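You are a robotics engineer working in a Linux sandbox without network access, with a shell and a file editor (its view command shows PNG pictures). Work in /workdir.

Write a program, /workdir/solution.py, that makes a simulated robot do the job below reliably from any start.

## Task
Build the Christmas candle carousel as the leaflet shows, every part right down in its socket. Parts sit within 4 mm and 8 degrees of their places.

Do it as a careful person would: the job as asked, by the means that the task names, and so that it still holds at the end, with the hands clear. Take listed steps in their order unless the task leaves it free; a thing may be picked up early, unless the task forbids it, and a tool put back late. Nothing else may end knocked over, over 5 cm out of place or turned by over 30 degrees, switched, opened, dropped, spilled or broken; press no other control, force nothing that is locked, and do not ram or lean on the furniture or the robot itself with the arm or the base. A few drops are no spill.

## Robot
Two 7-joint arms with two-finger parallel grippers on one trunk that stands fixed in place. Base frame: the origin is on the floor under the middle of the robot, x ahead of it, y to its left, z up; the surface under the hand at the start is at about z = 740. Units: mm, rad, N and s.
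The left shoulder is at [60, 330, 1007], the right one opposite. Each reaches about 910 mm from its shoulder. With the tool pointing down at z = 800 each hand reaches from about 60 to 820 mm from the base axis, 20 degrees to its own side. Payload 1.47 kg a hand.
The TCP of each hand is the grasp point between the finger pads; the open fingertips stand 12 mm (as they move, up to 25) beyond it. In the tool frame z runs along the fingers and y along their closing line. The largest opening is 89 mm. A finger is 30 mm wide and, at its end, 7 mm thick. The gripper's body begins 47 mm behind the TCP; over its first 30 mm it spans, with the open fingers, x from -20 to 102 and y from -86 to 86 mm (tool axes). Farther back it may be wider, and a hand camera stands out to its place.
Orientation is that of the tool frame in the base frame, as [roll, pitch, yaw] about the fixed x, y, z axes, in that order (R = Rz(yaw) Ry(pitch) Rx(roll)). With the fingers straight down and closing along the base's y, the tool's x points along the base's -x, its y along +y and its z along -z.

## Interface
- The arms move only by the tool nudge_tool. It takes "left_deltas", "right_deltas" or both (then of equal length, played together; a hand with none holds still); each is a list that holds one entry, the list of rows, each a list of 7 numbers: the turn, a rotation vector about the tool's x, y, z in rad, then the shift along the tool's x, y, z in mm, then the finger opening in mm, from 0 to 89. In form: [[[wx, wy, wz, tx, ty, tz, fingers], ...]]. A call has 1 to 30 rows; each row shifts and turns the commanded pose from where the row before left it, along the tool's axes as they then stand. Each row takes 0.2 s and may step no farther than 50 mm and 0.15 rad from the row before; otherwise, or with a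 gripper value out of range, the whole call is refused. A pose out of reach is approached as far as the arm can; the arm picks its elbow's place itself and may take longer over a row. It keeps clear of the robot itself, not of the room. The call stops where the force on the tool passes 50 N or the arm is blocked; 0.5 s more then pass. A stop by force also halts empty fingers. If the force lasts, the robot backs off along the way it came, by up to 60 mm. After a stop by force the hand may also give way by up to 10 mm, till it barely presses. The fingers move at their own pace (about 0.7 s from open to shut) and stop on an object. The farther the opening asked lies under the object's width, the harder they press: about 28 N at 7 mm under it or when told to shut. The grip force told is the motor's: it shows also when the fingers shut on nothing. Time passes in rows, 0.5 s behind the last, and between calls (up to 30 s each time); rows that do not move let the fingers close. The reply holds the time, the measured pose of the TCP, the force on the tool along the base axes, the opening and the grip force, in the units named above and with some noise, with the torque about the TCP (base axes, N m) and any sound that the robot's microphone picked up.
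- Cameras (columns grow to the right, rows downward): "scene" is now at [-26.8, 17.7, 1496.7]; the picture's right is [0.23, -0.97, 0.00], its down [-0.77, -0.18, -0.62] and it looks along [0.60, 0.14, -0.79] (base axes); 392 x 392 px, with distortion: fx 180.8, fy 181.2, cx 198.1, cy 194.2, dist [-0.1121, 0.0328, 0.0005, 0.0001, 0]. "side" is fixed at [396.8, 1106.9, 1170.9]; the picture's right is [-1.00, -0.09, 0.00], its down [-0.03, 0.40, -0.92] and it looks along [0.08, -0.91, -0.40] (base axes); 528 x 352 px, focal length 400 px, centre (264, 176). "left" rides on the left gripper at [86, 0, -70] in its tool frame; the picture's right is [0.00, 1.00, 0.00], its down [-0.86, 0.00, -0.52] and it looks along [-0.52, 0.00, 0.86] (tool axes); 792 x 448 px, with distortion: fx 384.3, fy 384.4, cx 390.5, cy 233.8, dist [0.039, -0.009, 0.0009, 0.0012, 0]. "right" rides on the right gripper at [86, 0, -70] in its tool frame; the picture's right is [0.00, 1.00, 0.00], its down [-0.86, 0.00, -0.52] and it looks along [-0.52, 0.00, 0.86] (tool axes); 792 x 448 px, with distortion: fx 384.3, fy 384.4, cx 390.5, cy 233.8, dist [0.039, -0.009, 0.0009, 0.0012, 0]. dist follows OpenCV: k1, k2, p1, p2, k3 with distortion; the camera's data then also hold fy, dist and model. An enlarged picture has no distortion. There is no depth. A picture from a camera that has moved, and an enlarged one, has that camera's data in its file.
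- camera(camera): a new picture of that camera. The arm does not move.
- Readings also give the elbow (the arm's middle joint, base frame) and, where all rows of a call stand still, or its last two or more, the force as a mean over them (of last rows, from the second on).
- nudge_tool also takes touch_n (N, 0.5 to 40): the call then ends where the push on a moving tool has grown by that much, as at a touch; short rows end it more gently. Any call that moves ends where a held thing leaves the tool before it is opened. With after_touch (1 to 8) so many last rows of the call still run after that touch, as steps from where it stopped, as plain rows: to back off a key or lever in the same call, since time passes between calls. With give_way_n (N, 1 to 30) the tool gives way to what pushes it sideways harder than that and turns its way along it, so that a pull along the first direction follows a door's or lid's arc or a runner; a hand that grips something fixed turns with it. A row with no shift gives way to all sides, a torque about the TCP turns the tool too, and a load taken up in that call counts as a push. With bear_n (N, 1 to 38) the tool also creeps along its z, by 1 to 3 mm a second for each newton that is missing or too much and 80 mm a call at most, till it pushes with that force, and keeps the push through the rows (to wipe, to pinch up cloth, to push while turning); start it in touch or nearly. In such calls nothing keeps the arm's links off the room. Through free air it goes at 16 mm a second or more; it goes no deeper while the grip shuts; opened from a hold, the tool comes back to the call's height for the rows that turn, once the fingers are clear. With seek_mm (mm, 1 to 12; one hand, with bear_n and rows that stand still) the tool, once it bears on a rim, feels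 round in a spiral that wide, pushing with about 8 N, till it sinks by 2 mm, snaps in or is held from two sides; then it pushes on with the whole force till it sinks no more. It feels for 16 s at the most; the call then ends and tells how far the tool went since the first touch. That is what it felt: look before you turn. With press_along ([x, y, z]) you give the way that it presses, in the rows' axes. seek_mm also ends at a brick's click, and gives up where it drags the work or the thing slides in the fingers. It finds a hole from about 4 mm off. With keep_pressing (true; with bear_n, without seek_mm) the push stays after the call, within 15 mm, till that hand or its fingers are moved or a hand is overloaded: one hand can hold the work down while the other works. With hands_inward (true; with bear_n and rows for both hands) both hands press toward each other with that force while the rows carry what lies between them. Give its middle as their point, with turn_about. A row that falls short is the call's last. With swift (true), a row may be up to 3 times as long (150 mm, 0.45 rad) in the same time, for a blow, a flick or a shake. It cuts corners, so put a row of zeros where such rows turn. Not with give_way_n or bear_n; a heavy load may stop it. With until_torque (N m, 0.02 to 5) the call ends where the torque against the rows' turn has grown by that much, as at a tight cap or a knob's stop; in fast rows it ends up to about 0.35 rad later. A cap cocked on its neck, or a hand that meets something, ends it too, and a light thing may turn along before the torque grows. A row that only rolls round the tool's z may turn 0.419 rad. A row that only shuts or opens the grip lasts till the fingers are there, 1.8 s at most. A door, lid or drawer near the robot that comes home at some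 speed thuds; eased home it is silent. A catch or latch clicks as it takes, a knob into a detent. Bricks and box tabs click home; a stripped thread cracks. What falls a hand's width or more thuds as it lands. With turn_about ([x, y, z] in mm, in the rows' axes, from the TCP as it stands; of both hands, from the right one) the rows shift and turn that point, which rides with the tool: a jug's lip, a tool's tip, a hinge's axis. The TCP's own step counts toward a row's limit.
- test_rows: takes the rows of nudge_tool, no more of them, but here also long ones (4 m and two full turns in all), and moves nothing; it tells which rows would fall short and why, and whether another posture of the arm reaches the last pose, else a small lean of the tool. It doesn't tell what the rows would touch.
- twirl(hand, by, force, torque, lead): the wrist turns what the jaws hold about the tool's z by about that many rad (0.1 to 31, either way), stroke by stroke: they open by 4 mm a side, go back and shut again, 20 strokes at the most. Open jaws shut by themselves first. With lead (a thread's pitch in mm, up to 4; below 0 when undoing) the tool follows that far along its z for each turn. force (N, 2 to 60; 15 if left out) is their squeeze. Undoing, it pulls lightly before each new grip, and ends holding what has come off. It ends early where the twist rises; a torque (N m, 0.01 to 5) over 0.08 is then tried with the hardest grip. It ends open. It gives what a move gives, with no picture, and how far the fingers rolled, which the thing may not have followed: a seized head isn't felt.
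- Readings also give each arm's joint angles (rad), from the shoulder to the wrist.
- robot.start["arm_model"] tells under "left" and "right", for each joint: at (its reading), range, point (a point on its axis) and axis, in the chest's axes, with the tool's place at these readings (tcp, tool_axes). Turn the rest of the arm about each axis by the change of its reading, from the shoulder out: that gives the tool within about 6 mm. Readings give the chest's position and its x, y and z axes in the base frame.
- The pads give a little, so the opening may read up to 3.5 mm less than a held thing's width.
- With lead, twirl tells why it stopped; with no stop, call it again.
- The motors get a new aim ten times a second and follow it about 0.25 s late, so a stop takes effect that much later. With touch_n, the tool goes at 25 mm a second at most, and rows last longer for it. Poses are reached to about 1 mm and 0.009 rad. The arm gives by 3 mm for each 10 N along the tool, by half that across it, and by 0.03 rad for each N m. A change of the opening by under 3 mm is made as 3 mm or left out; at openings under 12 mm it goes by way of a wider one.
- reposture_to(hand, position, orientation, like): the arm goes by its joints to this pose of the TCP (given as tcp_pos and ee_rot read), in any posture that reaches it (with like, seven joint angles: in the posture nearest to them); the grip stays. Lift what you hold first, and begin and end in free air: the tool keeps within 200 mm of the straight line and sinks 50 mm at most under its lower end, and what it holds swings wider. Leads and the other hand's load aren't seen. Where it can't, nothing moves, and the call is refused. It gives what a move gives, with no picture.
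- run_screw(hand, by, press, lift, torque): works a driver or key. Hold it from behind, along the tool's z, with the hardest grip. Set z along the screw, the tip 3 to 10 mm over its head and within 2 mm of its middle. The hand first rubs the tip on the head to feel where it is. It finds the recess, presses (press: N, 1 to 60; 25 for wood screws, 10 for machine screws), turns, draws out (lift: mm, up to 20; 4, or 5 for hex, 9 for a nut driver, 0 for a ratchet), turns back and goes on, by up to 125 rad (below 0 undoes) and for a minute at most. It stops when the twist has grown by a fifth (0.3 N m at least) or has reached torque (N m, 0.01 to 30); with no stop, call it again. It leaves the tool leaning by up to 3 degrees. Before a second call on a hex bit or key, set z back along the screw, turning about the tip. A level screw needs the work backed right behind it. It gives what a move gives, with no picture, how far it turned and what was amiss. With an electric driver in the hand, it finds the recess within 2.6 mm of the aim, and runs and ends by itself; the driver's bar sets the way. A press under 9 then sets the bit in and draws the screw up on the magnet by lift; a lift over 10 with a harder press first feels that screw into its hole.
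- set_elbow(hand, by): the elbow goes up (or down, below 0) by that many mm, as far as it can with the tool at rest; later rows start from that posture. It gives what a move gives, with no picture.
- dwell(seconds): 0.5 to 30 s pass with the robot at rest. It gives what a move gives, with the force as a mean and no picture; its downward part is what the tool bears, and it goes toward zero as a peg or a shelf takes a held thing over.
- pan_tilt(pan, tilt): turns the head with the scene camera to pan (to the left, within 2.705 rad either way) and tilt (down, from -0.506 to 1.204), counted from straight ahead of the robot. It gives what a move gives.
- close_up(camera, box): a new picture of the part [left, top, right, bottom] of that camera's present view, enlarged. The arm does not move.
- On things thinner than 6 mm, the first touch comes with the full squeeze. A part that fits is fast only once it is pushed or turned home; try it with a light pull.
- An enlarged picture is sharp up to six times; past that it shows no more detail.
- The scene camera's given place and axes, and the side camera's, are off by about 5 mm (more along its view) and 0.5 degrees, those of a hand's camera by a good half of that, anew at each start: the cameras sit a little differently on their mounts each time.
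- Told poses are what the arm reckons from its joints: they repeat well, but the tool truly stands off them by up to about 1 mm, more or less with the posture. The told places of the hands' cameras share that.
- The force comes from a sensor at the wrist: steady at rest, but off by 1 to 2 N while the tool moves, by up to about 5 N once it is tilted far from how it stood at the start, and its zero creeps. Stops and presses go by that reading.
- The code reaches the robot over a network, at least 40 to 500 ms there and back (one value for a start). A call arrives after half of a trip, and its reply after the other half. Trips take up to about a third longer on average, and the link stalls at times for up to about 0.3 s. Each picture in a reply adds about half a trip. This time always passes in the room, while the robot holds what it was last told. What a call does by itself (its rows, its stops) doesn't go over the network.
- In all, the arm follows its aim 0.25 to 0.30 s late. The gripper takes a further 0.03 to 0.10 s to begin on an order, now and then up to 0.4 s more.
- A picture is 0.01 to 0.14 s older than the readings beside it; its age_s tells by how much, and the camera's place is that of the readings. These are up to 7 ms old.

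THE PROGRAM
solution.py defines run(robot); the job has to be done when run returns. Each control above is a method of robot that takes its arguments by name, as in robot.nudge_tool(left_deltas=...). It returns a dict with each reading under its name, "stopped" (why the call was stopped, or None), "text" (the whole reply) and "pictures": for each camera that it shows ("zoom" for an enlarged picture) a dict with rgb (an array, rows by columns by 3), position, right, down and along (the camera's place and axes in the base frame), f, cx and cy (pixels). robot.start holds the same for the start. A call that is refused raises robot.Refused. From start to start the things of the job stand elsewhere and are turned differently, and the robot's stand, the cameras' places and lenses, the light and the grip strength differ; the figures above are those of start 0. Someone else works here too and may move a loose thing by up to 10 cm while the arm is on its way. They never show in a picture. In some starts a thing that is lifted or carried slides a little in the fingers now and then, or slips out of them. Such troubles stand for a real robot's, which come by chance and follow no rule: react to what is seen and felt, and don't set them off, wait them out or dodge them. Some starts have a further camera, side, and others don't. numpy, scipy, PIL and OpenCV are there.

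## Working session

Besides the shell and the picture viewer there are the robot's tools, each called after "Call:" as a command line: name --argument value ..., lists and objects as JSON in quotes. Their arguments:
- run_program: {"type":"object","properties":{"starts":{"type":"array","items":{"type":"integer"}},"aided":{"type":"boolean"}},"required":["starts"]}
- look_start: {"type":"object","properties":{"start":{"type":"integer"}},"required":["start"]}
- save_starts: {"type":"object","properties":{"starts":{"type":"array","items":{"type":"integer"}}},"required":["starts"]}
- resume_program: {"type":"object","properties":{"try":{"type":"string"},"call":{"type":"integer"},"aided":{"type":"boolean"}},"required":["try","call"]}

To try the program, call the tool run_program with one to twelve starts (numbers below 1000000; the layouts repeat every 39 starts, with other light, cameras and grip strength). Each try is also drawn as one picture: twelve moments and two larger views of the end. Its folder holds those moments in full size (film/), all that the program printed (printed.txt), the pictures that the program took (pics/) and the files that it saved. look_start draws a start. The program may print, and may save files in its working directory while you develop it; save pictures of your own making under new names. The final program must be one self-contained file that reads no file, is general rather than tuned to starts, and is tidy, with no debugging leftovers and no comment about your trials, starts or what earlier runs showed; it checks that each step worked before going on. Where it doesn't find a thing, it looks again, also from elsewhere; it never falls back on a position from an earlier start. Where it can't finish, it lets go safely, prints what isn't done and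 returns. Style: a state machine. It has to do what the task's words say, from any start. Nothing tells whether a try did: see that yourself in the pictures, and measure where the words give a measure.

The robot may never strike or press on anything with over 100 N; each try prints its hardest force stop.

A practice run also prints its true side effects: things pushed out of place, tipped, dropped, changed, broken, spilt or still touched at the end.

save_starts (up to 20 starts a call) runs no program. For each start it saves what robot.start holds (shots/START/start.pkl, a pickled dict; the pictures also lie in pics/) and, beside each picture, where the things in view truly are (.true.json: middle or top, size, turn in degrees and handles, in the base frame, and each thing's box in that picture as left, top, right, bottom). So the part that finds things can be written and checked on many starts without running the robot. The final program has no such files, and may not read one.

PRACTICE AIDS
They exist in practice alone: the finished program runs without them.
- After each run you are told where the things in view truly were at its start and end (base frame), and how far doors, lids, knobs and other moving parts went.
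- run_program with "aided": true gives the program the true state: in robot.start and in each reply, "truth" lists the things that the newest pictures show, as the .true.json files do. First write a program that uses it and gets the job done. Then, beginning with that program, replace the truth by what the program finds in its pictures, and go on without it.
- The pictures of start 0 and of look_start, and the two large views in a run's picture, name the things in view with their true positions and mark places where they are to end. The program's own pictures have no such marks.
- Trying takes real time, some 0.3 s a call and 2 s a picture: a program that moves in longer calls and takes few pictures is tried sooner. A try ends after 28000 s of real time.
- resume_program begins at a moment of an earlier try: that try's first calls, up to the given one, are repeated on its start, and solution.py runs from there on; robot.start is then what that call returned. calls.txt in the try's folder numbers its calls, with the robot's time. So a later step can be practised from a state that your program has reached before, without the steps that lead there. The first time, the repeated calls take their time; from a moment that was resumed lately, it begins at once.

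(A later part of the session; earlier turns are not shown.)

```bash
cd /workdir && cat src/g_work.py
```

```text
# ---------------------------------------------------------------- moving and looking

PARKING = {'left': (330, 420, 1130), 'right': (330, -420, 1130)}
# Where each hand's camera looks over the table from: x, y, azimuth and downward pitch in degrees.
OUTLOOKS = {
    'left': [(430, 470, 0, 90), (720, 450, 0, 90), (560, 480, 100, 80), (580, 170, -90, 90), (560, 170, 0, 70)],
    'right': [(430, -330, 0, 90), (740, -300, 0, 90), (560, -380, -100, 80), (600, -60, 90, 90), (560, -60, 0, 70)]}
JOINT_STRIDE = (0.8, 0.8, 0.8, 0.8, 1.0, 1.0, 2.2)
IN_HAND = (0.02, 0.03, 0.02, 1.0, 0.5, 1.5)
SLID = (0.03, 0.1, 0.03, 1.5, 0.5, 5.0)


def glide(arm, *poses, **options):
    """A move that has to arrive."""
    stopped = arm.move(*poses, **options)
    if not stopped and 1.5 < arm.off(poses[-1])[0] < 15:
        arm.aim = frame(arm.pose[:3, 3], arm.aim[:3, :3])
        stopped = arm.move(poses[-1])
    if stopped or arm.off(poses[-1])[0] > 4:
        raise Trouble(f'the {arm.side} hand did not arrive: {stopped or "out of reach"}')


def travel(scene, arm, pose, posture, opening=None):
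    """Takes a hand through the air to a pose, once the other arm is out of the way."""
    if arm.other.parked is not None:
        park(scene, arm.other)
    load = apply(arm.hold, arm.held.kind.mesh.surface(6)[0]) if arm.held else None
    way = Way(Obstacles(scene, arm, arm.held), arm.joints, posture, max(arm.gap, opening or 0), load).plan()
    if way is None:
        raise NoWay(f'there is no free way for the {arm.side} hand')
    if opening and abs(opening - arm.opening) > 1:
        arm.grip(opening, still=1)
    for a, b in zip([arm.joints] + way, way):
        count = int(np.ceil(np.max(np.abs(b - a) / JOINT_STRIDE) - 0.001))
        for q in np.linspace(a, b, count + 1)[1:]:
            stride(arm, pose if np.allclose(q, posture) else arm.kinematics.poses(q[None])[0], q)
    if arm.off(pose)[0] > 2.5:
        glide(arm, pose)
    note('   travel', arm.side, len(way), np.abs(arm.joints - posture).max().round(2), np.round(arm.off(pose), 3))  # DBG


def stride(arm, pose, posture):
    """One stretch of a way: by the joints, or else by the tool along the same track."""
    try:
        stopped = arm.reposture(pose, posture)
    except arm.robot.Refused as e:  # DBG
        note('   refused', str(e)[:200])  # DBG
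        glide(arm, *arm.kinematics.poses(np.linspace(arm.joints, posture, 12))[1:-1], pose)  # DBG
    except arm.robot.Refused:
        glide(arm, *arm.kinematics.poses(np.linspace(arm.joints, posture, 12))[1:-1], pose)
    else:
        np.abs(arm.joints - posture).max() > 0.15 and note('   posture', (arm.joints - posture).round(2))  # DBG
        if stopped:
            raise Trouble(f'the {arm.side} hand was stopped: {stopped}')


def park(scene, arm):
    """Takes an arm out of the other's way, and leaves it with its elbow up."""
    pose = frame(PARKING[arm.side], tool_axes(0))
    if arm.off(pose)[0] > 10 or arm.parked is None:
        travel(scene, arm, pose, arm.kinematics.solve([pose])[0][0], None if arm.held else 14)
        arm.parked = arm.joints


def look_over_table(scene, arms, variant):
    """Views from high over the table; each variant looks from other places."""
    views = []
    aside = min(variant, 1) * 70 * heading(2.4 * variant)
    for arm in arms:
        for x, y, azimuth, pitch in OUTLOOKS[arm.side]:
            R = tool_axes(np.radians(azimuth) + 0.6 * np.sin(2 * variant), np.radians(pitch - 59))
            pose = frame((x, y, 1180) + aside - R @ arm.mount[:3, 3], R)
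            postures, reached = arm.kinematics.solve([pose])
            try:
                if reached[0]:
                    travel(scene, arm, pose, postures[0], None if arm.held else 14)
                    views.append(arm.photo(load=[arm.held.body] if arm.held else []))
                    arm.camera.note_green(views[-1].rgb)
            except NoWay:
                continue
    return views


def calibrate(scene, views):
    """Corrects the cameras by the large things in the first views, and finds the table."""
    chart = Chart(views)
    landmarks = [(kind.mesh, chart.matches(kind.mesh, *kind.rests[0], kind.period, 1)[0][1])
                 for kind in (BASE, CROSS, HUB, VANE_RACK)]
    adjust_cameras(landmarks, views)
    scene.table = Chart(views).table()


def check_surroundings(scene, view, *known):
    """Raises Trouble if the view shows that a thing is no longer where it was."""
    for thing in scene.things:
        if thing not in known and not thing.holder and thing.kind is not LEAFLET:
            alike, amount = likeness(*thing.body, [view], scene.bodies(thing))
            amount > 0.03 and alike < 0.7 and note('   around', thing, round(alike, 2), round(amount, 2))  # DBG
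            if amount > 0.12 and alike < 0.25:
                raise Trouble(f'the {thing} has been moved')


def look_closely(scene, arm, thing):
    """A view of a thing under the hand, and a second from a step back if the fingers may hide some of it."""
    views = [arm.photo()]
    if thing.kind is VANE or thing.pose[2, 2] < 0.95:
        back = shifted(arm.aim, 50 * unit(np.cross(arm.aim[:3, 1], Z)))
        (posture,), (reached,) = arm.kinematics.solve([back], [arm.joints])
        way = Way(Obstacles(scene, arm), arm.joints, posture, arm.gap)
        if reached and way.end_room[1] > 12 and way.is_free(*way.ends):
            glide(arm, back)
            views.append(arm.photo())
    return views


def find_again(scene, thing, views, reach):
    """Measures a thing in close views, or raises Trouble if it is not there."""
    others = scene.bodies(thing)
    if reach > 3:
        fit, alike = locate(thing.kind, thing.pose, views, others, thing.spread, reach, thing.pivot)
    else:
        fit = fit_pose(*thing.body, views, thing.spread, reach, others, thing.pivot)
        alike = likeness(thing.kind.mesh, fit.pose, views, others)[0]
    note('   found', thing, (fit.pose - thing.pose)[:3, 3].round(2), np.degrees(rotvec(fit.pose[:3, :3] @ thing.pose[:3, :3].T)).round(1), 'z', fit.pose[2, 3].round(2), round(fit.share, 2), round(alike, 2), fit.points)  # DBG
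    if min(fit.share, alike) < (0.4 if thing.holder or thing.kind in (BASE, TREE) else 0.6):
        raise Trouble(f'the {thing} is not where it was')
    scene.move(thing, fit.pose)


def fit_hold(view, mesh, hold, others):
    """Finds a held part in the picture, even after it has slid down or swung between the fingers."""
    across = view.tool[:3, 1]
    level = unit(np.cross(across, Z))
    axes = np.transpose([level, across, np.cross(level, across)])
    pinch, expected = apply(inv(hold), (0, 0, 15)), view.tool @ hold
    fit = fit_pose(mesh, expected, [view], IN_HAND, 1.5, others, pinch, axes=axes)
    if fit.crosswise > 0.75:
        return fit
    starts = [turned(expected, across * a, apply(expected, pinch)) for a in np.arange(-0.4, 0.41, 0.1)]
    starts = [slide_to_edges(view, mesh, pose, (0, 0, 0, 1, 1, 5), 12, others) for pose in starts]
    fits = [fit_pose(mesh, pose, [view], SLID, 3, others, pinch, axes=axes) for pose in starts]

    def merit(other):
        moved = np.linalg.norm(apply(other.pose, mesh.V) - apply(expected, mesh.V), axis=1).mean()
        return (other.crosswise + other.share) * min(1, other.points / max(0.9 * fit.points, 60)) - 0.01 * moved

    slid = max(fits, key=merit)
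    note('   slid?', round(fit.share, 2), round(fit.crosswise, 2), round(slid.share, 2), round(slid.crosswise, 2), (apply(slid.pose, pinch) - apply(fit.pose, pinch)).round(1))  # DBG
    return slid if merit(slid) > merit(fit) + 0.2 else fit


def measure_hold(scene, arm):
    thing = arm.held
    view = arm.photo(thing.points())
    fit = fit_hold(view, thing.kind.mesh, arm.hold, scene.bodies(thing))
    hold = inv(view.tool) @ fit.pose
    note('   hold', (hold - arm.hold)[:3, 3].round(2), np.degrees(rotvec(hold[:3, :3] @ arm.hold[:3, :3].T)).round(1), round(fit.share, 2), round(fit.crosswise, 2), round(likeness(thing.kind.mesh, fit.pose, [view], scene.bodies(thing))[0], 2), fit.points)  # DBG
    if fit.share < 0.4:
        raise Trouble(f'the {thing.kind.name} is not to be seen in the hand')
    arm.hold, thing.pose = hold, fit.pose


# ---------------------------------------------------------------- drawing parts out and fitting them in

def draw_from_rack(arm, rack, empty):
    """Leans the part toward the rack's middle as it is drawn, or the rack may jam on it and come along."""
    start, foot = arm.aim, arm.held.pose[:3, 3]
    offset = apply(inv(rack.pose), foot)
    inward = rack.pose[:3, :3] @ (-np.sign(offset) * (np.abs(offset) > 8) * [1, 1, 0])
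    pivot = np.r_[foot[:2], TABLE_Z + 14]
    for lean in (0.02, 0.04, 0.06, 0.0):
        leaning = turned(start, lean * np.cross(Z, inward), pivot)
        glide(arm, leaning, shifted(leaning, 19 * Z), step=3)
        weight = arm.weight() - empty
        note('   drawn', lean, round(weight, 2))  # DBG
        if weight < (0.55 if rack.kind is VANE_RACK else 0.8):
            return
        arm.move(leaning, start, step=3, touch_n=4)
    arm.held = None
    raise Trouble(f'the {rack.kind.name} comes along')


def line_up(scene, arm, holder, seat, depth, by_sight):
    """Brings the held part's tip just over the mouth of a seat, given in the holder's axes."""
    thing = arm.held
    tip, tolerance = (-depth * Z, 0.3) if thing.kind is VANE else (0 * Z, 0.4)
    over = seat @ frame((depth + 3) * Z)
    for _ in range(3):
        goal = nearest_fit(thing.kind, holder.pose @ over, thing.pose)
        arm.settle(goal @ inv(arm.hold), apply(arm.hold, tip), tolerance)
        if not by_sight:
            return
        find_again(scene, holder, [arm.photo(holder.points())], 1.5)
        miss = apply(inv(holder.pose @ over) @ thing.pose, tip) - tip
        note('   miss', miss.round(2))  # DBG
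        if norm(miss[:2]) < 1.5 * tolerance:
            return


def enter(scene, arm, holder, seat, depth, bottom=True):
    """Lowers the held part into a seat, down to its bottom if it has one.

    After landing on the rim it tries again a little nearer to the camera and farther from it, as that is
    the way in which the camera errs. In the base, which stands firm, it first feels for the hole.
    """
    thing = arm.held

    def height():
        return (inv(holder.pose @ seat) @ thing.pose)[2, 3]

    for aside in (0, 1.5, -1.5):
        sight = unit(arm.pose[:3, 0] @ holder.pose[:3, :3] * [1, 1, 0])
        line_up(scene, arm, holder, shifted(seat, aside * sight), depth, bottom)
        axis = (holder.pose @ seat)[:3, 2]
        stopped = arm.shift(-axis * (height() + 8 * bottom), step=1.5, touch_n=4)
        note('   in', aside, (inv(holder.pose @ seat) @ thing.pose)[:3, 3].round(2), arm.force, stopped)  # DBG
        if height() > 1.5:
            stopped = arm.shift(-axis * (height() + 8 * bottom), step=1.2, touch_n=9)
            note('   press', (inv(holder.pose @ seat) @ thing.pose)[:3, 3].round(2), arm.force, stopped)  # DBG
        if height() > 3 and thing.kind in (TURNTABLE, POST, CANDLE):
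            arm.photo()  # DBG
            arm.seek(-axis, 10, 4)
            note('   seek', (inv(holder.pose @ seat) @ thing.pose)[:3, 3].round(2), arm.force, stopped)  # DBG
        if height() < 3 and (stopped or not bottom):
            return
        arm.photo()  # DBG
        arm.shift(axis * (depth + 20 - height()), step=5)
        measure_hold(scene, arm)
        find_again(scene, holder, [arm.photo()], 8)
    raise Trouble(f'the {thing.kind.name} does not find its seat')


def thread_cross(scene, arm):
    """Threads the cross on the shaft, which leans in its bearing, and brings it over the posts."""
    base, turntable, seats = scene.one(BASE), scene.one(TURNTABLE), SEATS[CROSS]
    hover, views = arm.aim, []
    for side in (-30, 30):
        glide(arm, hover @ frame(side * Y))
        views.append(arm.photo())
    find_again(scene, turntable, views, 8)
    square_with_base = bearing_of((inv(turntable.pose) @ base.pose)[:3, 0])
    enter(scene, arm, turntable, flat(0, 0, SHAFT_TOP - 15, square_with_base), 15, bottom=False)
    over = nearest_fit(CROSS, base.pose @ seats.poses[0] @ frame((seats.depth + 8) * Z), arm.held.pose)
    stopped = arm.move(over @ inv(arm.hold), step=4, touch_n=6)
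    note('   centre', arm.force, stopped)  # DBG
    scene.move(turntable, turned(turntable.pose, swing(turntable.pose[:3, 2], Z), turntable.pose[:3, 3]))
```

```bash
cd /workdir && cat src/h_job.py; cat t37.py; cat dry.py
```

```text
# ---------------------------------------------------------------- the job

class State(enum.Enum):
    START = enum.auto()
    SURVEY = enum.auto()
    CHOOSE = enum.auto()
    PICK = enum.auto()
    CARRY = enum.auto()
    INSERT = enum.auto()
    SET_DOWN = enum.auto()
    FLIP = enum.auto()
    RELEASE = enum.auto()
    RECOVER = enum.auto()
    INSPECT = enum.auto()
    GIVE_UP = enum.auto()
    REPORT = enum.auto()
    DONE = enum.auto()


def hover_height(kind):
    """How far over its seat a part is brought before it is lined up; the cross has the shaft to clear."""
    return 80.0 if kind is CROSS else SEATS[kind].depth + 25.0


class Job:
    """The state machine: each state is a method that returns the next state."""

    PATIENCE = 9
    GOOD_ENOUGH = 7.0

    def __init__(self, robot):
        readings = dict(robot.start)
        self.refused = robot.Refused
        self.arms = [Arm(robot, side, readings) for side in PARKING]
        self.arms[0].other, self.arms[1].other = self.arms[::-1]
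        self.scene = Scene()
        self.plan = None
        self.errand = None
        self.seat = None
        self.built = 0
        self.setbacks = 0
        self.carries = 0

    def step(self, state):
        try:
            return getattr(self, state.name.lower())()
        except (Trouble, self.refused) as trouble:
            print(f'{state.name}: {trouble}')
            self.setbacks += 1
            carrying = state in (State.CARRY, State.SET_DOWN, State.FLIP)
            if carrying or state in (State.PICK, State.INSERT):
                self.plan.arm.mishaps.append((self.plan.pick if state is State.PICK else self.plan.place).tool)
            if state is State.GIVE_UP:
                return State.REPORT
            if self.setbacks >= self.PATIENCE:
                return State.GIVE_UP
            if isinstance(trouble, NoWay) and (carrying or state is State.PICK):
                return state if carrying else State.CHOOSE
            return State.RECOVER

    def start(self):
        for arm in self.arms:
            glide(arm, shifted(arm.pose, Z * max(0, 1080 - arm.pose[2, 3])))
        for arm in self.arms:
            park(self.scene, arm)
        return State.SURVEY

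    def look_again(self):
        scene = self.scene
        views = look_over_table(scene, self.arms, max(0, self.setbacks - 1))
        if len(views) < 4:
            raise Trouble('the table cannot be looked over')
        if scene.table is None:
            calibrate(scene, views)
        scene.review(views, *[arm.held for arm in self.arms])
        scene.search(views)
        note('   scene', *[f'{t}{"*" if t.holder else ""};' for t in scene.things])  # DBG

    def survey(self):
        self.look_again()
        lacking = [kind.name for kind in self.scene.missing() if kind is BASE or kind in SEATS]
        if BASE.name in lacking or lacking and self.setbacks < 2:
            raise Trouble(f'not found: {", ".join(lacking)}')
        if any(arm.held for arm in self.arms):
            return State.CARRY if self.errand is State.CARRY and self.carries < 2 else State.SET_DOWN
        return State.CHOOSE

    def goals(self, kind):
        """The poses to which a part of this kind may go next, and the number of each one's seat."""
        seats = self.scene.free_seats(kind)
        if not seats:
            raise Trouble(f'there is no seat for a {kind.name}')
        if kind is not VANE:
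            shoulders = np.array([arm.kinematics.shoulder for arm in self.arms])
            k = max(seats, key=lambda k: np.linalg.norm(seats[k][:3, 3] - shoulders, axis=1).min())
            seats = {k: seats[k]}
        return list(zip(*[(pose, k) for k, seat in seats.items() for pose in equivalents(kind, seat)]))

    def next_stage(self, thing):
        """The grips, goal poses and approach height for what is to be done with a part next, and the state for it."""
        if thing.pin_up:
            return flipping_grips(), on_blade_poses(self.scene, self.arms, thing), LIFT, State.FLIP
        return fitting_grips(thing.kind), self.goals(thing.kind)[0], hover_height(thing.kind), State.CARRY

    def transfers(self, kind):
        """The moves that would bring the next step on, each with the state that follows the pick."""
        scene, arms = self.scene, self.arms
        base = scene.one(BASE)
        if not scene.riders(base):
            for pose in better_base_poses(scene, arms)[:1]:
                yield plan_transfer(scene, arms, base, grips_of(BASE), equivalents(BASE, pose), LIFT), State.SET_DOWN
        stages = [(thing, *self.next_stage(thing)) for thing in scene.loose(kind)]
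        for thing, grips, goals, rise, errand in stages:
            if goals:
                yield plan_transfer(scene, arms, thing, grips, goals, rise), errand
        for thing, grips, goals, rise, _ in stages:
            poses, costs = plan_relay(scene, arms, thing, grips, goals, rise)
            if poses:
                yield plan_transfer(scene, arms, thing, carrying_grips(thing), poses, LIFT, costs), State.SET_DOWN

    def choose(self):
        wanting = self.scene.wanting()
        built = sum(kind.count - wanting.get(kind, 0) for kind in SEATS)
        if built > self.built:
            self.built, self.setbacks = built, 0
            for arm in self.arms:
                arm.mishaps = []
        if not wanting:
            return State.INSPECT
        kind, options = next(iter(wanting)), []
        for plan, errand in self.transfers(kind):
            if plan:
                options.append((plan, errand))
                if plan.cost < self.GOOD_ENOUGH:
                    break
        if not options:
            raise Trouble(f'no hand can take a {kind.name} to its seat')
        self.plan, self.errand = min(options, key=lambda option: option[0].cost)
        return State.PICK

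    def pick(self):
        scene, plan = self.scene, self.plan
        arm, thing, grip = plan.arm, plan.thing, plan.grip
        note('   plan', thing, arm.side, self.errand.name, round(grip.width, 1), 'lean', round(np.degrees(np.arctan2(grip.pose[2, 0], -grip.pose[2, 2]))), 'cost', round(plan.cost, 1))  # DBG
        if thing.kind.period == 0:
            thing.pose = plan.pick.part
        travel(scene, arm, plan.pick.hover, plan.pick.posture, grip.opening)
        views = look_closely(scene, arm, thing)
        find_again(scene, thing, views, 8)
        check_surroundings(scene, views[0], thing)
        if misfit(thing.kind, thing.pose, plan.pick.part)[1] > 0.5:
            self.setbacks += 1
            return State.CHOOSE
        tool = nearest_fit(thing.kind, thing.pose, plan.pick.part) @ grip.pose
        up = upward(tool)
        arm.settle(shifted(tool, up * (LIFT - 6)), tolerance=0.5)
        stopped = arm.shift(up * (up @ (tool - arm.pose)[:3, 3]), step=5, touch_n=6)
        note('   down', (arm.pose - tool)[:3, 3].round(2), arm.force, stopped)  # DBG
        if stopped and arm.off(tool)[0] > 2.5:
            raise Trouble(f'the fingers met something over the {thing}')
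        rack, empty = scene.rack_of(thing), arm.weight()
        arm.grip(max(0.0, grip.then.width - 8), still=3)
        note('   grip', arm.gap, round(grip.width, 1), arm.reading('grasp_force'), arm.force)  # DBG
        if not grip.then.width - 4 < arm.gap < grip.width + 2.5:
            raise Trouble(f'the fingers did not shut on the {thing}')
        error = inv(arm.pose) @ tool
        centred = frame(error[:3, 3] * [1, 0, 1], rot(Y * rotvec(error[:3, :3])))
        rolled = inv(grip.then.pose) @ grip.pose if arm.gap < grip.then.width + 2.5 else np.eye(4)
        arm.held, arm.hold, arm.width = thing, centred @ rolled @ inv(tool) @ thing.pose, min(arm.gap, grip.then.width)
        lifted = shifted(arm.aim, up * LIFT)
        if rack:
            draw_from_rack(arm, rack, empty)
        glide(arm, lifted, step=8)
        note('   lifted', arm.gap, arm.force, round(-empty - arm.force[2], 1))  # DBG
        if grip.then is grip:
            measure_hold(scene, arm)
        else:  # DBG
            arm.photo()  # DBG
        self.carries = 0
        return self.errand

    def present_grip(self):
        planned = self.plan.grip.then
        return Grip(inv(self.plan.arm.hold), planned.width, planned.opening, 0)

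    def place_for(self, poses, rise):
        """The best way to bring the held part to one of these poses as it sits in the fingers, or None."""
        obstacles = Obstacles(self.scene, self.plan.arm, self.plan.thing)
        found = stances(obstacles, poses, self.present_grip(), rise, margin=0.6) if poses else []
        return next(iter(found), None)

    def carry(self):
        arm = self.plan.arm
        self.carries += 1
        goals, numbers = self.goals(arm.held.kind)
        place = self.place_for(goals, hover_height(arm.held.kind))
        if place is None:
            self.setbacks += 1
            return State.SET_DOWN
        self.plan.place, self.seat = place, numbers[place.index]
        travel(self.scene, arm, place.hover, place.posture)
        return State.INSERT

    def insert(self):
        scene, arm = self.scene, self.plan.arm
        thing, seats = arm.held, SEATS[arm.held.kind]
        holder = scene.one(seats.holder)
        measure_hold(scene, arm)
        view = arm.photo()
        find_again(scene, holder, [view], 8)
        check_surroundings(scene, view, thing, holder)
        if thing.kind is CROSS:
            thread_cross(scene, arm)
        enter(scene, arm, holder, seats.poses[self.seat], seats.depth)
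        return State.RELEASE

    def resting_poses(self):
        """Lists of poses in which the held part may be left on the table, the most useful first."""
        plan, kind = self.plan, self.plan.thing.kind
        if self.errand is State.SET_DOWN:
            yield [nearest_fit(kind, plan.place.part, plan.place.tool @ plan.arm.hold)]
        for rest in [rest for rest, _ in kind.rests] + [kind.resting(plan.thing.pose[:3, :3])]:
            for spin in equivalents(kind, rest) if kind.period == 0 and rest[2, 2] < 0.9 else [rest]:
                yield table_poses(self.scene, self.arms, plan.thing, spin)

    def set_down(self):
        scene, plan = self.scene, self.plan
        arm, thing = plan.arm, plan.thing
        place = next(filter(None, (self.place_for(poses, LIFT) for poses in self.resting_poses())), None)
        if place is None:
            raise Trouble(f'there is no place to set the {thing.kind.name} down')
        self.errand, plan.place = State.SET_DOWN, place
        travel(scene, arm, place.hover, place.posture)
        glide(arm, shifted(place.tool, 10 * Z))
        stopped = arm.move(shifted(place.tool, -5 * Z), step=2, touch_n=3)
        note('   down', (arm.pose - place.tool)[:3, 3].round(2), arm.force, stopped)  # DBG
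        return State.RELEASE

    def flip(self):
        """Stands a vane on its blade and draws it down, so that it swings between the pads until it lies pin down."""
        scene, plan, arm = self.scene, self.plan, self.plan.arm
        place = plan_flip(scene, self.arms, arm, self.present_grip())
        if place is None:
            self.setbacks += 1
            return State.SET_DOWN
        plan.place = place
        travel(scene, arm, place.hover, place.posture)
        arm.photo()  # DBG
        track, lying = swing_down(place)
        stopped = arm.move(*track, step=6, turn=0.05, touch_n=14)
        note('   swung', arm.gap, arm.force, arm.off(track[-1]), stopped)  # DBG
        arm.photo()  # DBG
        plan.thing.pose = lying
        return State.RELEASE

    def release(self):
        scene, plan = self.scene, self.plan
        arm, thing, built_in = plan.arm, plan.thing, self.errand is State.CARRY
        arm.held = None
        arm.grip(plan.grip.opening)
        rise = max(hover_height(thing.kind), 35) if built_in else LIFT
        glide(arm, shifted(arm.aim, rise * upward(arm.aim)), step=10)
        if not built_in:
            find_again(scene, thing, look_closely(scene, arm, thing), 12)
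            return State.CHOOSE
        view = arm.photo()
        thing.holder = scene.one(SEATS[thing.kind].holder)
        thing.pose = nearest_fit(thing.kind, thing.holder.pose @ SEATS[thing.kind].poses[self.seat], thing.pose)
        find_again(scene, thing.holder, [view], 6)
        find_again(scene, thing, [view], 6)
        scene.assign(thing, 1.25 if thing.kind is HUB else 1)
        seat = scene.one(SEATS[thing.kind].holder).pose @ SEATS[thing.kind].poses[self.seat]  # DBG
        error = inv(nearest_fit(thing.kind, seat, thing.pose)) @ thing.pose  # DBG
        note('   seated', thing.kind.name, thing.seat, error[:3, 3].round(2), np.degrees(rotvec(error[:3, :3])).round(1))  # DBG
        if thing.seat is None:
            raise Trouble(f'the {thing} does not sit right')
        return State.CHOOSE

    def recover(self):
        """Frees the hand that was at work, keeping a part that it holds, before everything is looked at anew."""
        for arm in self.arms:
            if arm.pose[2, 3] < 1040:
                arm.aim = arm.pose
                if not arm.held:
                    arm.grip(max(arm.gap, self.plan.grip.opening if self.plan else 0))
                arm.shift(LIFT * upward(arm.aim), step=8, touch_n=10)
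        return State.SURVEY

    def inspect(self):
        self.look_again()
        if self.scene.wanting():
            self.setbacks += 1
            return State.CHOOSE if self.setbacks < self.PATIENCE and self.scene.one(BASE) else State.GIVE_UP
        for arm in self.arms:
            park(self.scene, arm)
        return State.REPORT

    def give_up(self):
        if any(arm.held for arm in self.arms):
            self.errand = None
            self.set_down()
            self.plan.arm.held = None
        self.recover()
        for arm in self.arms:
            park(self.scene, arm)
        return State.REPORT

    def report(self):
        wanting = ', '.join(f'{count} x {kind.name}' for kind, count in self.scene.wanting().items())
        print(f'Not done, still to be built in: {wanting}' if wanting else 'The carousel is built.')
        return State.DONE


def run(robot):
    job, state = Job(robot), State.START
    while state is not State.DONE:
        checkpoint(job, state)  # DBG
        state = job.step(state)
from dry import *
R=Run('025_start41'); job=R.job(557,'CHOOSE'); sc=job.scene
t=min(sc.loose(VANE),key=lambda t:norm(t.middle[:2]-(455,-319))); t.pose=both_ways_up(t.pose)[1]
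g,goals,rise,_=job.next_stage(t); print(len(g),len(goals),[(lean(x.then),round(x.width)) for x in g][:30])
poses,costs=plan_relay(sc,job.arms,t,g,goals,rise); print(len(poses),costs.round(1)[:10])
cg=carrying_grips(t); ob=Obstacles(sc,job.arms[1],t)
print(len(cg),sum(bool(stances(ob,[t.pose],x,LIFT)) for x in cg[:400]))
if poses: print(poses[0], sum(bool(stances(ob,poses,x.then,LIFT)) for x in cg[:100]))
"""dry.py RUN[:call][:flip] ... plan the job offline with perfect execution"""
from rp import *
import time
def lean(g): return round(np.degrees(np.arctan2(g.pose[2,0],abs(g.pose[2,2]))))
def dry(job,tag):
    sc=job.scene; out=[]; t0=time.time(); job.setbacks=0
    for a in job.arms: a.mishaps=[]; a.held=None
    for n in range(45):
        try: st=job.choose()
        except Trouble as e: out.append('FAIL '+str(e)+str([str(t) for t in sc.loose(next(iter(sc.wanting())))])); break
        if st is not State.PICK: break
        p=job.plan; t=p.thing; s=f'{t.kind.name[:3]}{p.arm.side[0].upper()}{lean(p.grip.then)}'
        if job.errand is State.CARRY:
            t.pose=p.place.part; sc.assign(t); assert t.holder
        elif job.errand is State.FLIP:
            p.arm.held=t; p.arm.hold=inv(p.grip.then.pose); pl=plan_flip(sc,job.arms,p.arm,job.present_grip()); p.arm.held=None
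            if pl is None: out.append('NOFLIP'); break
            t.pose=both_ways_up(swing_down(pl)[1])[0]; s='FLIP-'+s+str(pl.posture.round(1))
        else:
            s='~'+s+(f'w{p.grip.width:.0f}' if p.grip.then is not p.grip else ''); up=t.pin_up
            sc.move(t,both_ways_up(p.place.part)[int(up)] if t.kind is VANE else shifted(p.place.part,-Z*(apply(p.place.part,t.kind.mesh.V)[:,2].min()-740)))
        out.append(s+(f'({p.cost:.0f})' if p.cost>5.5 else ''))
    print(tag,f'{time.time()-t0:.0f}s',' '.join(out),flush=True)
if __name__=='__main__':
  for a in sys.argv[1:]:
    r,*o=a.split(':'); R=Run(r); c=int(o[0]) if o and o[0] else [p[0] for p in R.points if p[1]=='CHOOSE'][0]; job=R.job(c,'CHOOSE')
    for t in job.scene.loose(VANE):
        if not job.scene.rack_of(t) and t.pose[2,3]<760: t.pose=both_ways_up(t.pose)[int(len(o)>1)]
    dry(job,a)
```

```bash
cd /workdir && cat src/d_arm.py
```

```text
# ---------------------------------------------------------------- the arms

class Trouble(Exception):
    """A step did not go as planned."""


class NoWay(Trouble):
    """A hand cannot be taken safely to a pose."""


class Kinematics:
    """Forward and inverse kinematics of one arm, for many poses at once."""

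    def __init__(self, model, chest):
        self.at = np.array(model['at'])
        self.limits = np.array(model['range'])
        self.points = apply(chest, model['point'])
        self.axes = unit(np.array(model['axis']) @ chest[:3, :3].T)
        self.tool = chest @ frame(model['tcp'], Rotation.from_matrix(np.transpose(model['tool_axes'])).as_matrix())
        self.shoulder = self.points[1]

    def forward(self, q):
        """Tool rotation and position, and each joint's point and axis."""
        R, p = np.tile(np.eye(3), (len(q), 1, 1)), np.zeros((len(q), 3))
        points, axes = [], []
        for k, (point, axis) in enumerate(zip(self.points, self.axes)):
            points.append(R @ point + p)
            axes.append(R @ axis)
            K = np.cross(np.eye(3), axis)
            a = (q[:, k] - self.at[k])[:, None, None]
            R = R @ (np.eye(3) + np.sin(a) * K + (1 - np.cos(a)) * (K @ K))
            p = points[-1] - R @ point
        return R @ self.tool[:3, :3], R @ self.tool[:3, 3] + p, np.stack(points, 1), np.stack(axes, 1)

    def poses(self, q):
        R, p, _, _ = self.forward(q)
        out = np.tile(np.eye(4), (len(q), 1, 1))
        out[:, :3, :3], out[:, :3, 3] = R, p
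        return out

    def strain(self, q):
        """How awkward each posture is: near a joint's limit, stretched, or with the wrist straight."""
        spare = np.minimum(q - self.limits[:, 0], self.limits[:, 1] - q)
        return (np.sum(np.maximum(0, 1 - spare / 0.5) ** 2, 1) + 4 * np.maximum(0, 1.2 - q[:, 3]) ** 2
                + 6 * np.maximum(0, 0.35 - np.abs(q[:, 5])) + 0.03 * q[:, 6] ** 2 + 0.1 * q[:, 4] ** 2)

    def seed(self, poses):
        """An elbow-up posture near each pose."""
        z = poses[:, :3, 2]
        out = poses[:, :3, 3] - 247 * z - self.shoulder
        azimuth = np.arctan2(out[:, 1], out[:, 0])
        q = np.tile([0, 0.4, 0, 1.6, 0, 1.2, 0], (len(poses), 1))
        q[:, 0] = azimuth * self.axes[0, 2]
        q[:, 5] -= 0.7 * (z[:, 0] * np.cos(azimuth) + z[:, 1] * np.sin(azimuth))
        R, _, _, axes = self.forward(q)
        x, wanted = R[:, :, 0], poses[:, :3, 0]
        q[:, 6] = np.arctan2(np.sum(np.cross(x, wanted) * axes[:, 6], 1), np.sum(x * wanted, 1))
        return q

    def solve(self, poses, start=None, rounds=22):
        """Joint angles for the poses, and for each whether it is reached with room to spare."""
        poses = np.asarray(poses)
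        q = self.seed(poses) if start is None else np.array(start, float)
        low, high = self.limits[:, 0] + 0.1, self.limits[:, 1] - 0.1
        low[3] = 0.56
        for k in range(rounds + 1):
            R, p, points, axes = self.forward(q)
            miss = np.c_[(poses[:, :3, 3] - p) / 300, rotvec(poses[:, :3, :3] @ R.transpose(0, 2, 1))]
            if k == rounds:
                break
            J = np.concatenate([np.cross(axes, p[:, None] - points) / 300, axes], 2).transpose(0, 2, 1)
            back = J.transpose(0, 2, 1) @ np.linalg.inv(J @ J.transpose(0, 2, 1) + 0.001 * np.eye(6))
            ease = -q * [0, 0, 0.5, 0, 0.1, 0, 0] * (k < rounds - 5)
            step = ease + (back @ (miss - (J @ ease[..., None])[..., 0])[..., None])[..., 0]
            q = np.clip(q + step / np.maximum(1, np.abs(step).max(1, keepdims=True) / 0.4), low, high)
        return q, np.linalg.norm(miss, axis=1) < 0.004


class Arm:
    """One arm with its gripper and camera."""

    def __init__(self, robot, side, readings):
        self.robot, self.side, self.readings = robot, side, readings
        start = robot.start
        chest = frame(start['chest position'], np.transpose(start['chest axes']))
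        self.kinematics = Kinematics(start['arm_model'][side], chest)
        self.lens = start['pictures'][side]
        axes = Rotation.from_matrix(np.transpose([self.lens[name] for name in ('right', 'down', 'along')]))
        self.camera = Camera(inv(self.pose) @ frame(self.lens['position'], axes.as_matrix()))
        self.aim = self.pose
        self.opening = float(self.reading('finger_gap'))
        self.other = None
        self.parked = None
        self.held, self.hold, self.width = None, None, 0.0
        self.mishaps = []

    def reading(self, name):
        return self.readings[f'{self.side}_{name}']

    @property
    def pose(self):
        return frame(self.reading('tcp_pos'), Rotation.from_euler('xyz', self.reading('ee_rot')).as_matrix())

    @property
    def joints(self):
        return np.array(self.reading('joint angles'))

    @property
    def force(self):
        return np.array(self.reading('force'))

    @property
    def gap(self):
        return self.reading('finger_gap')

    @property
    def mount(self):
        return self.camera.mount @ self.camera.correction

    def take(self, reply):
        self.readings.update(reply)
        if self.held:
            self.held.pose = self.pose @ self.hold
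            if self.gap < self.width - 3.5:
                lost, self.held, self.aim = self.held, None, self.pose
                raise Trouble(f'the {lost.kind.name} has slipped from the {self.side} hand')
        return reply['stopped']

    def off(self, pose):
        """How far the tool stands from a pose, in mm and rad."""
        error = inv(self.pose) @ pose
        return norm(error[:3, 3]), norm(rotvec(error[:3, :3]))

    def move(self, *poses, step=40.0, turn=0.12, opening=None, still=0, **options):
        """Goes through the poses on straight lines. Returns why it was stopped, or None."""
        if opening is not None:
            self.opening = float(np.clip(opening, 0, 89))
        rows = []
        for pose in poses:
            way = pose[:3, 3] - self.aim[:3, 3]
            twist = rotvec(self.aim[:3, :3].T @ pose[:3, :3])
            n = max(1, int(np.ceil(max(norm(way) / step, norm(twist) / turn))))
            for k in range(n):
                R = self.aim[:3, :3] @ rot(twist * k / n)
                rows.append([*(twist / n), *(R.T @ way / n), self.opening])
            self.aim = pose
        rows += [[0, 0, 0, 0, 0, 0, self.opening]] * still
        stopped = None
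        while rows and not stopped:
            chunk, rows = np.array(rows[:30], float).tolist(), rows[30:]
            stopped = self.take(self.robot.nudge_tool(**{self.side + '_deltas': [chunk]}, **options))
        distance, angle = self.off(self.aim)
        if stopped or distance > 3 or angle > 0.025:
            self.aim = frame(self.pose[:3, 3], (self.pose if angle > 0.025 else self.aim)[:3, :3])
        return stopped

    def shift(self, by, **options):
        return self.move(shifted(self.aim, by), **options)

    def grip(self, opening, still=2):
        return self.move(opening=opening, still=still)

    def settle(self, pose, point=(0, 0, 0), tolerance=0.3):
        """Brings a point of the tool frame closely to where it lies at this pose.

        The joints move in steps of up to a millimetre, so the tool comes down with slightly
        different tilts until one of them lands near enough.
        """
        goal, nominal = apply(pose, point), self.aim
        for attempt in range(14):
            here, askew = apply(self.pose, point), self.off(pose)[1] > 0.011
            miss = goal - here
            if norm(miss[:2]) < tolerance * (1 + 0.06 * attempt) and abs(miss[2]) < 1 and not askew:
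                break
            nominal = turned(nominal, askew * rotvec(pose[:3, :3] @ self.pose[:3, :3].T), here)
            nominal = shifted(nominal, miss * (1 if norm(miss) > 1.2 else 0.4))
            aim = turned(nominal, 0.0025 * heading(2.4 * attempt), goal)
            stopped = self.move(shifted(aim, 3 * Z), aim, step=12)
            if stopped:
                raise Trouble(f'the {self.side} hand was stopped: {stopped}')
        note('   settle', attempt, miss.round(2), round(self.off(pose)[1], 4))  # DBG

    def seek(self, direction, force, width):
        """Bears on a rim and feels round for the hole."""
        along = (direction @ self.aim[:3, :3]).tolist()
        return self.move(still=3, bear_n=force, seek_mm=width, press_along=along)

    def reposture(self, pose, joints):
        """Goes to a pose by the joints, so that the elbow ends where it is meant to."""
        stopped = self.take(self.robot.reposture_to(
            hand=self.side, position=pose[:3, 3].tolist(), like=[float(a) for a in joints],
            orientation=Rotation.from_matrix(pose[:3, :3]).as_euler('xyz').tolist()))
        self.aim = pose if self.off(pose)[0] < 2.5 else self.pose
        return stopped

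    def weight(self):
        self.move(still=4)
        return -self.reading('mean force')[2]

    def photo(self, points=None, border=12, load=()):
        """A picture from the hand camera, enlarged on these points; the load's bodies only hide things in it."""
        height, width = self.lens['rgb'].shape[:2]
        low, high = np.zeros(2), np.array([width, height], float)
        if points is not None:
            seen = apply(inv(self.pose @ self.mount), points)
            uv = self.lens['f'] * seen[:, :2] / np.maximum(seen[:, 2:], 20) + [self.lens['cx'], self.lens['cy']]
            a, b = np.clip(uv.min(0) - border, low, high), np.clip(uv.max(0) + border, low, high)
            half = high / 2 * max(((b - a) / high).max(), 0.18)
            middle = np.clip((a + b) / 2, half, high - half)
            low, high = middle - half, middle + half
        picture = self.robot.close_up(camera=self.side, box=[int(round(c)) for c in (*low, *high)])['pictures']['zoom']
        return View(picture, self.camera, self.pose, self.gap, load)


def tool_axes(azimuth, lean=0.0, roll=0.0):
    """Fingers down with the camera toward the azimuth, then leaning so that they point that way."""
    return rot(Z * azimuth) @ rot(-Y * lean) @ rot(X * roll) @ np.diag([1.0, -1.0, -1.0])
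```

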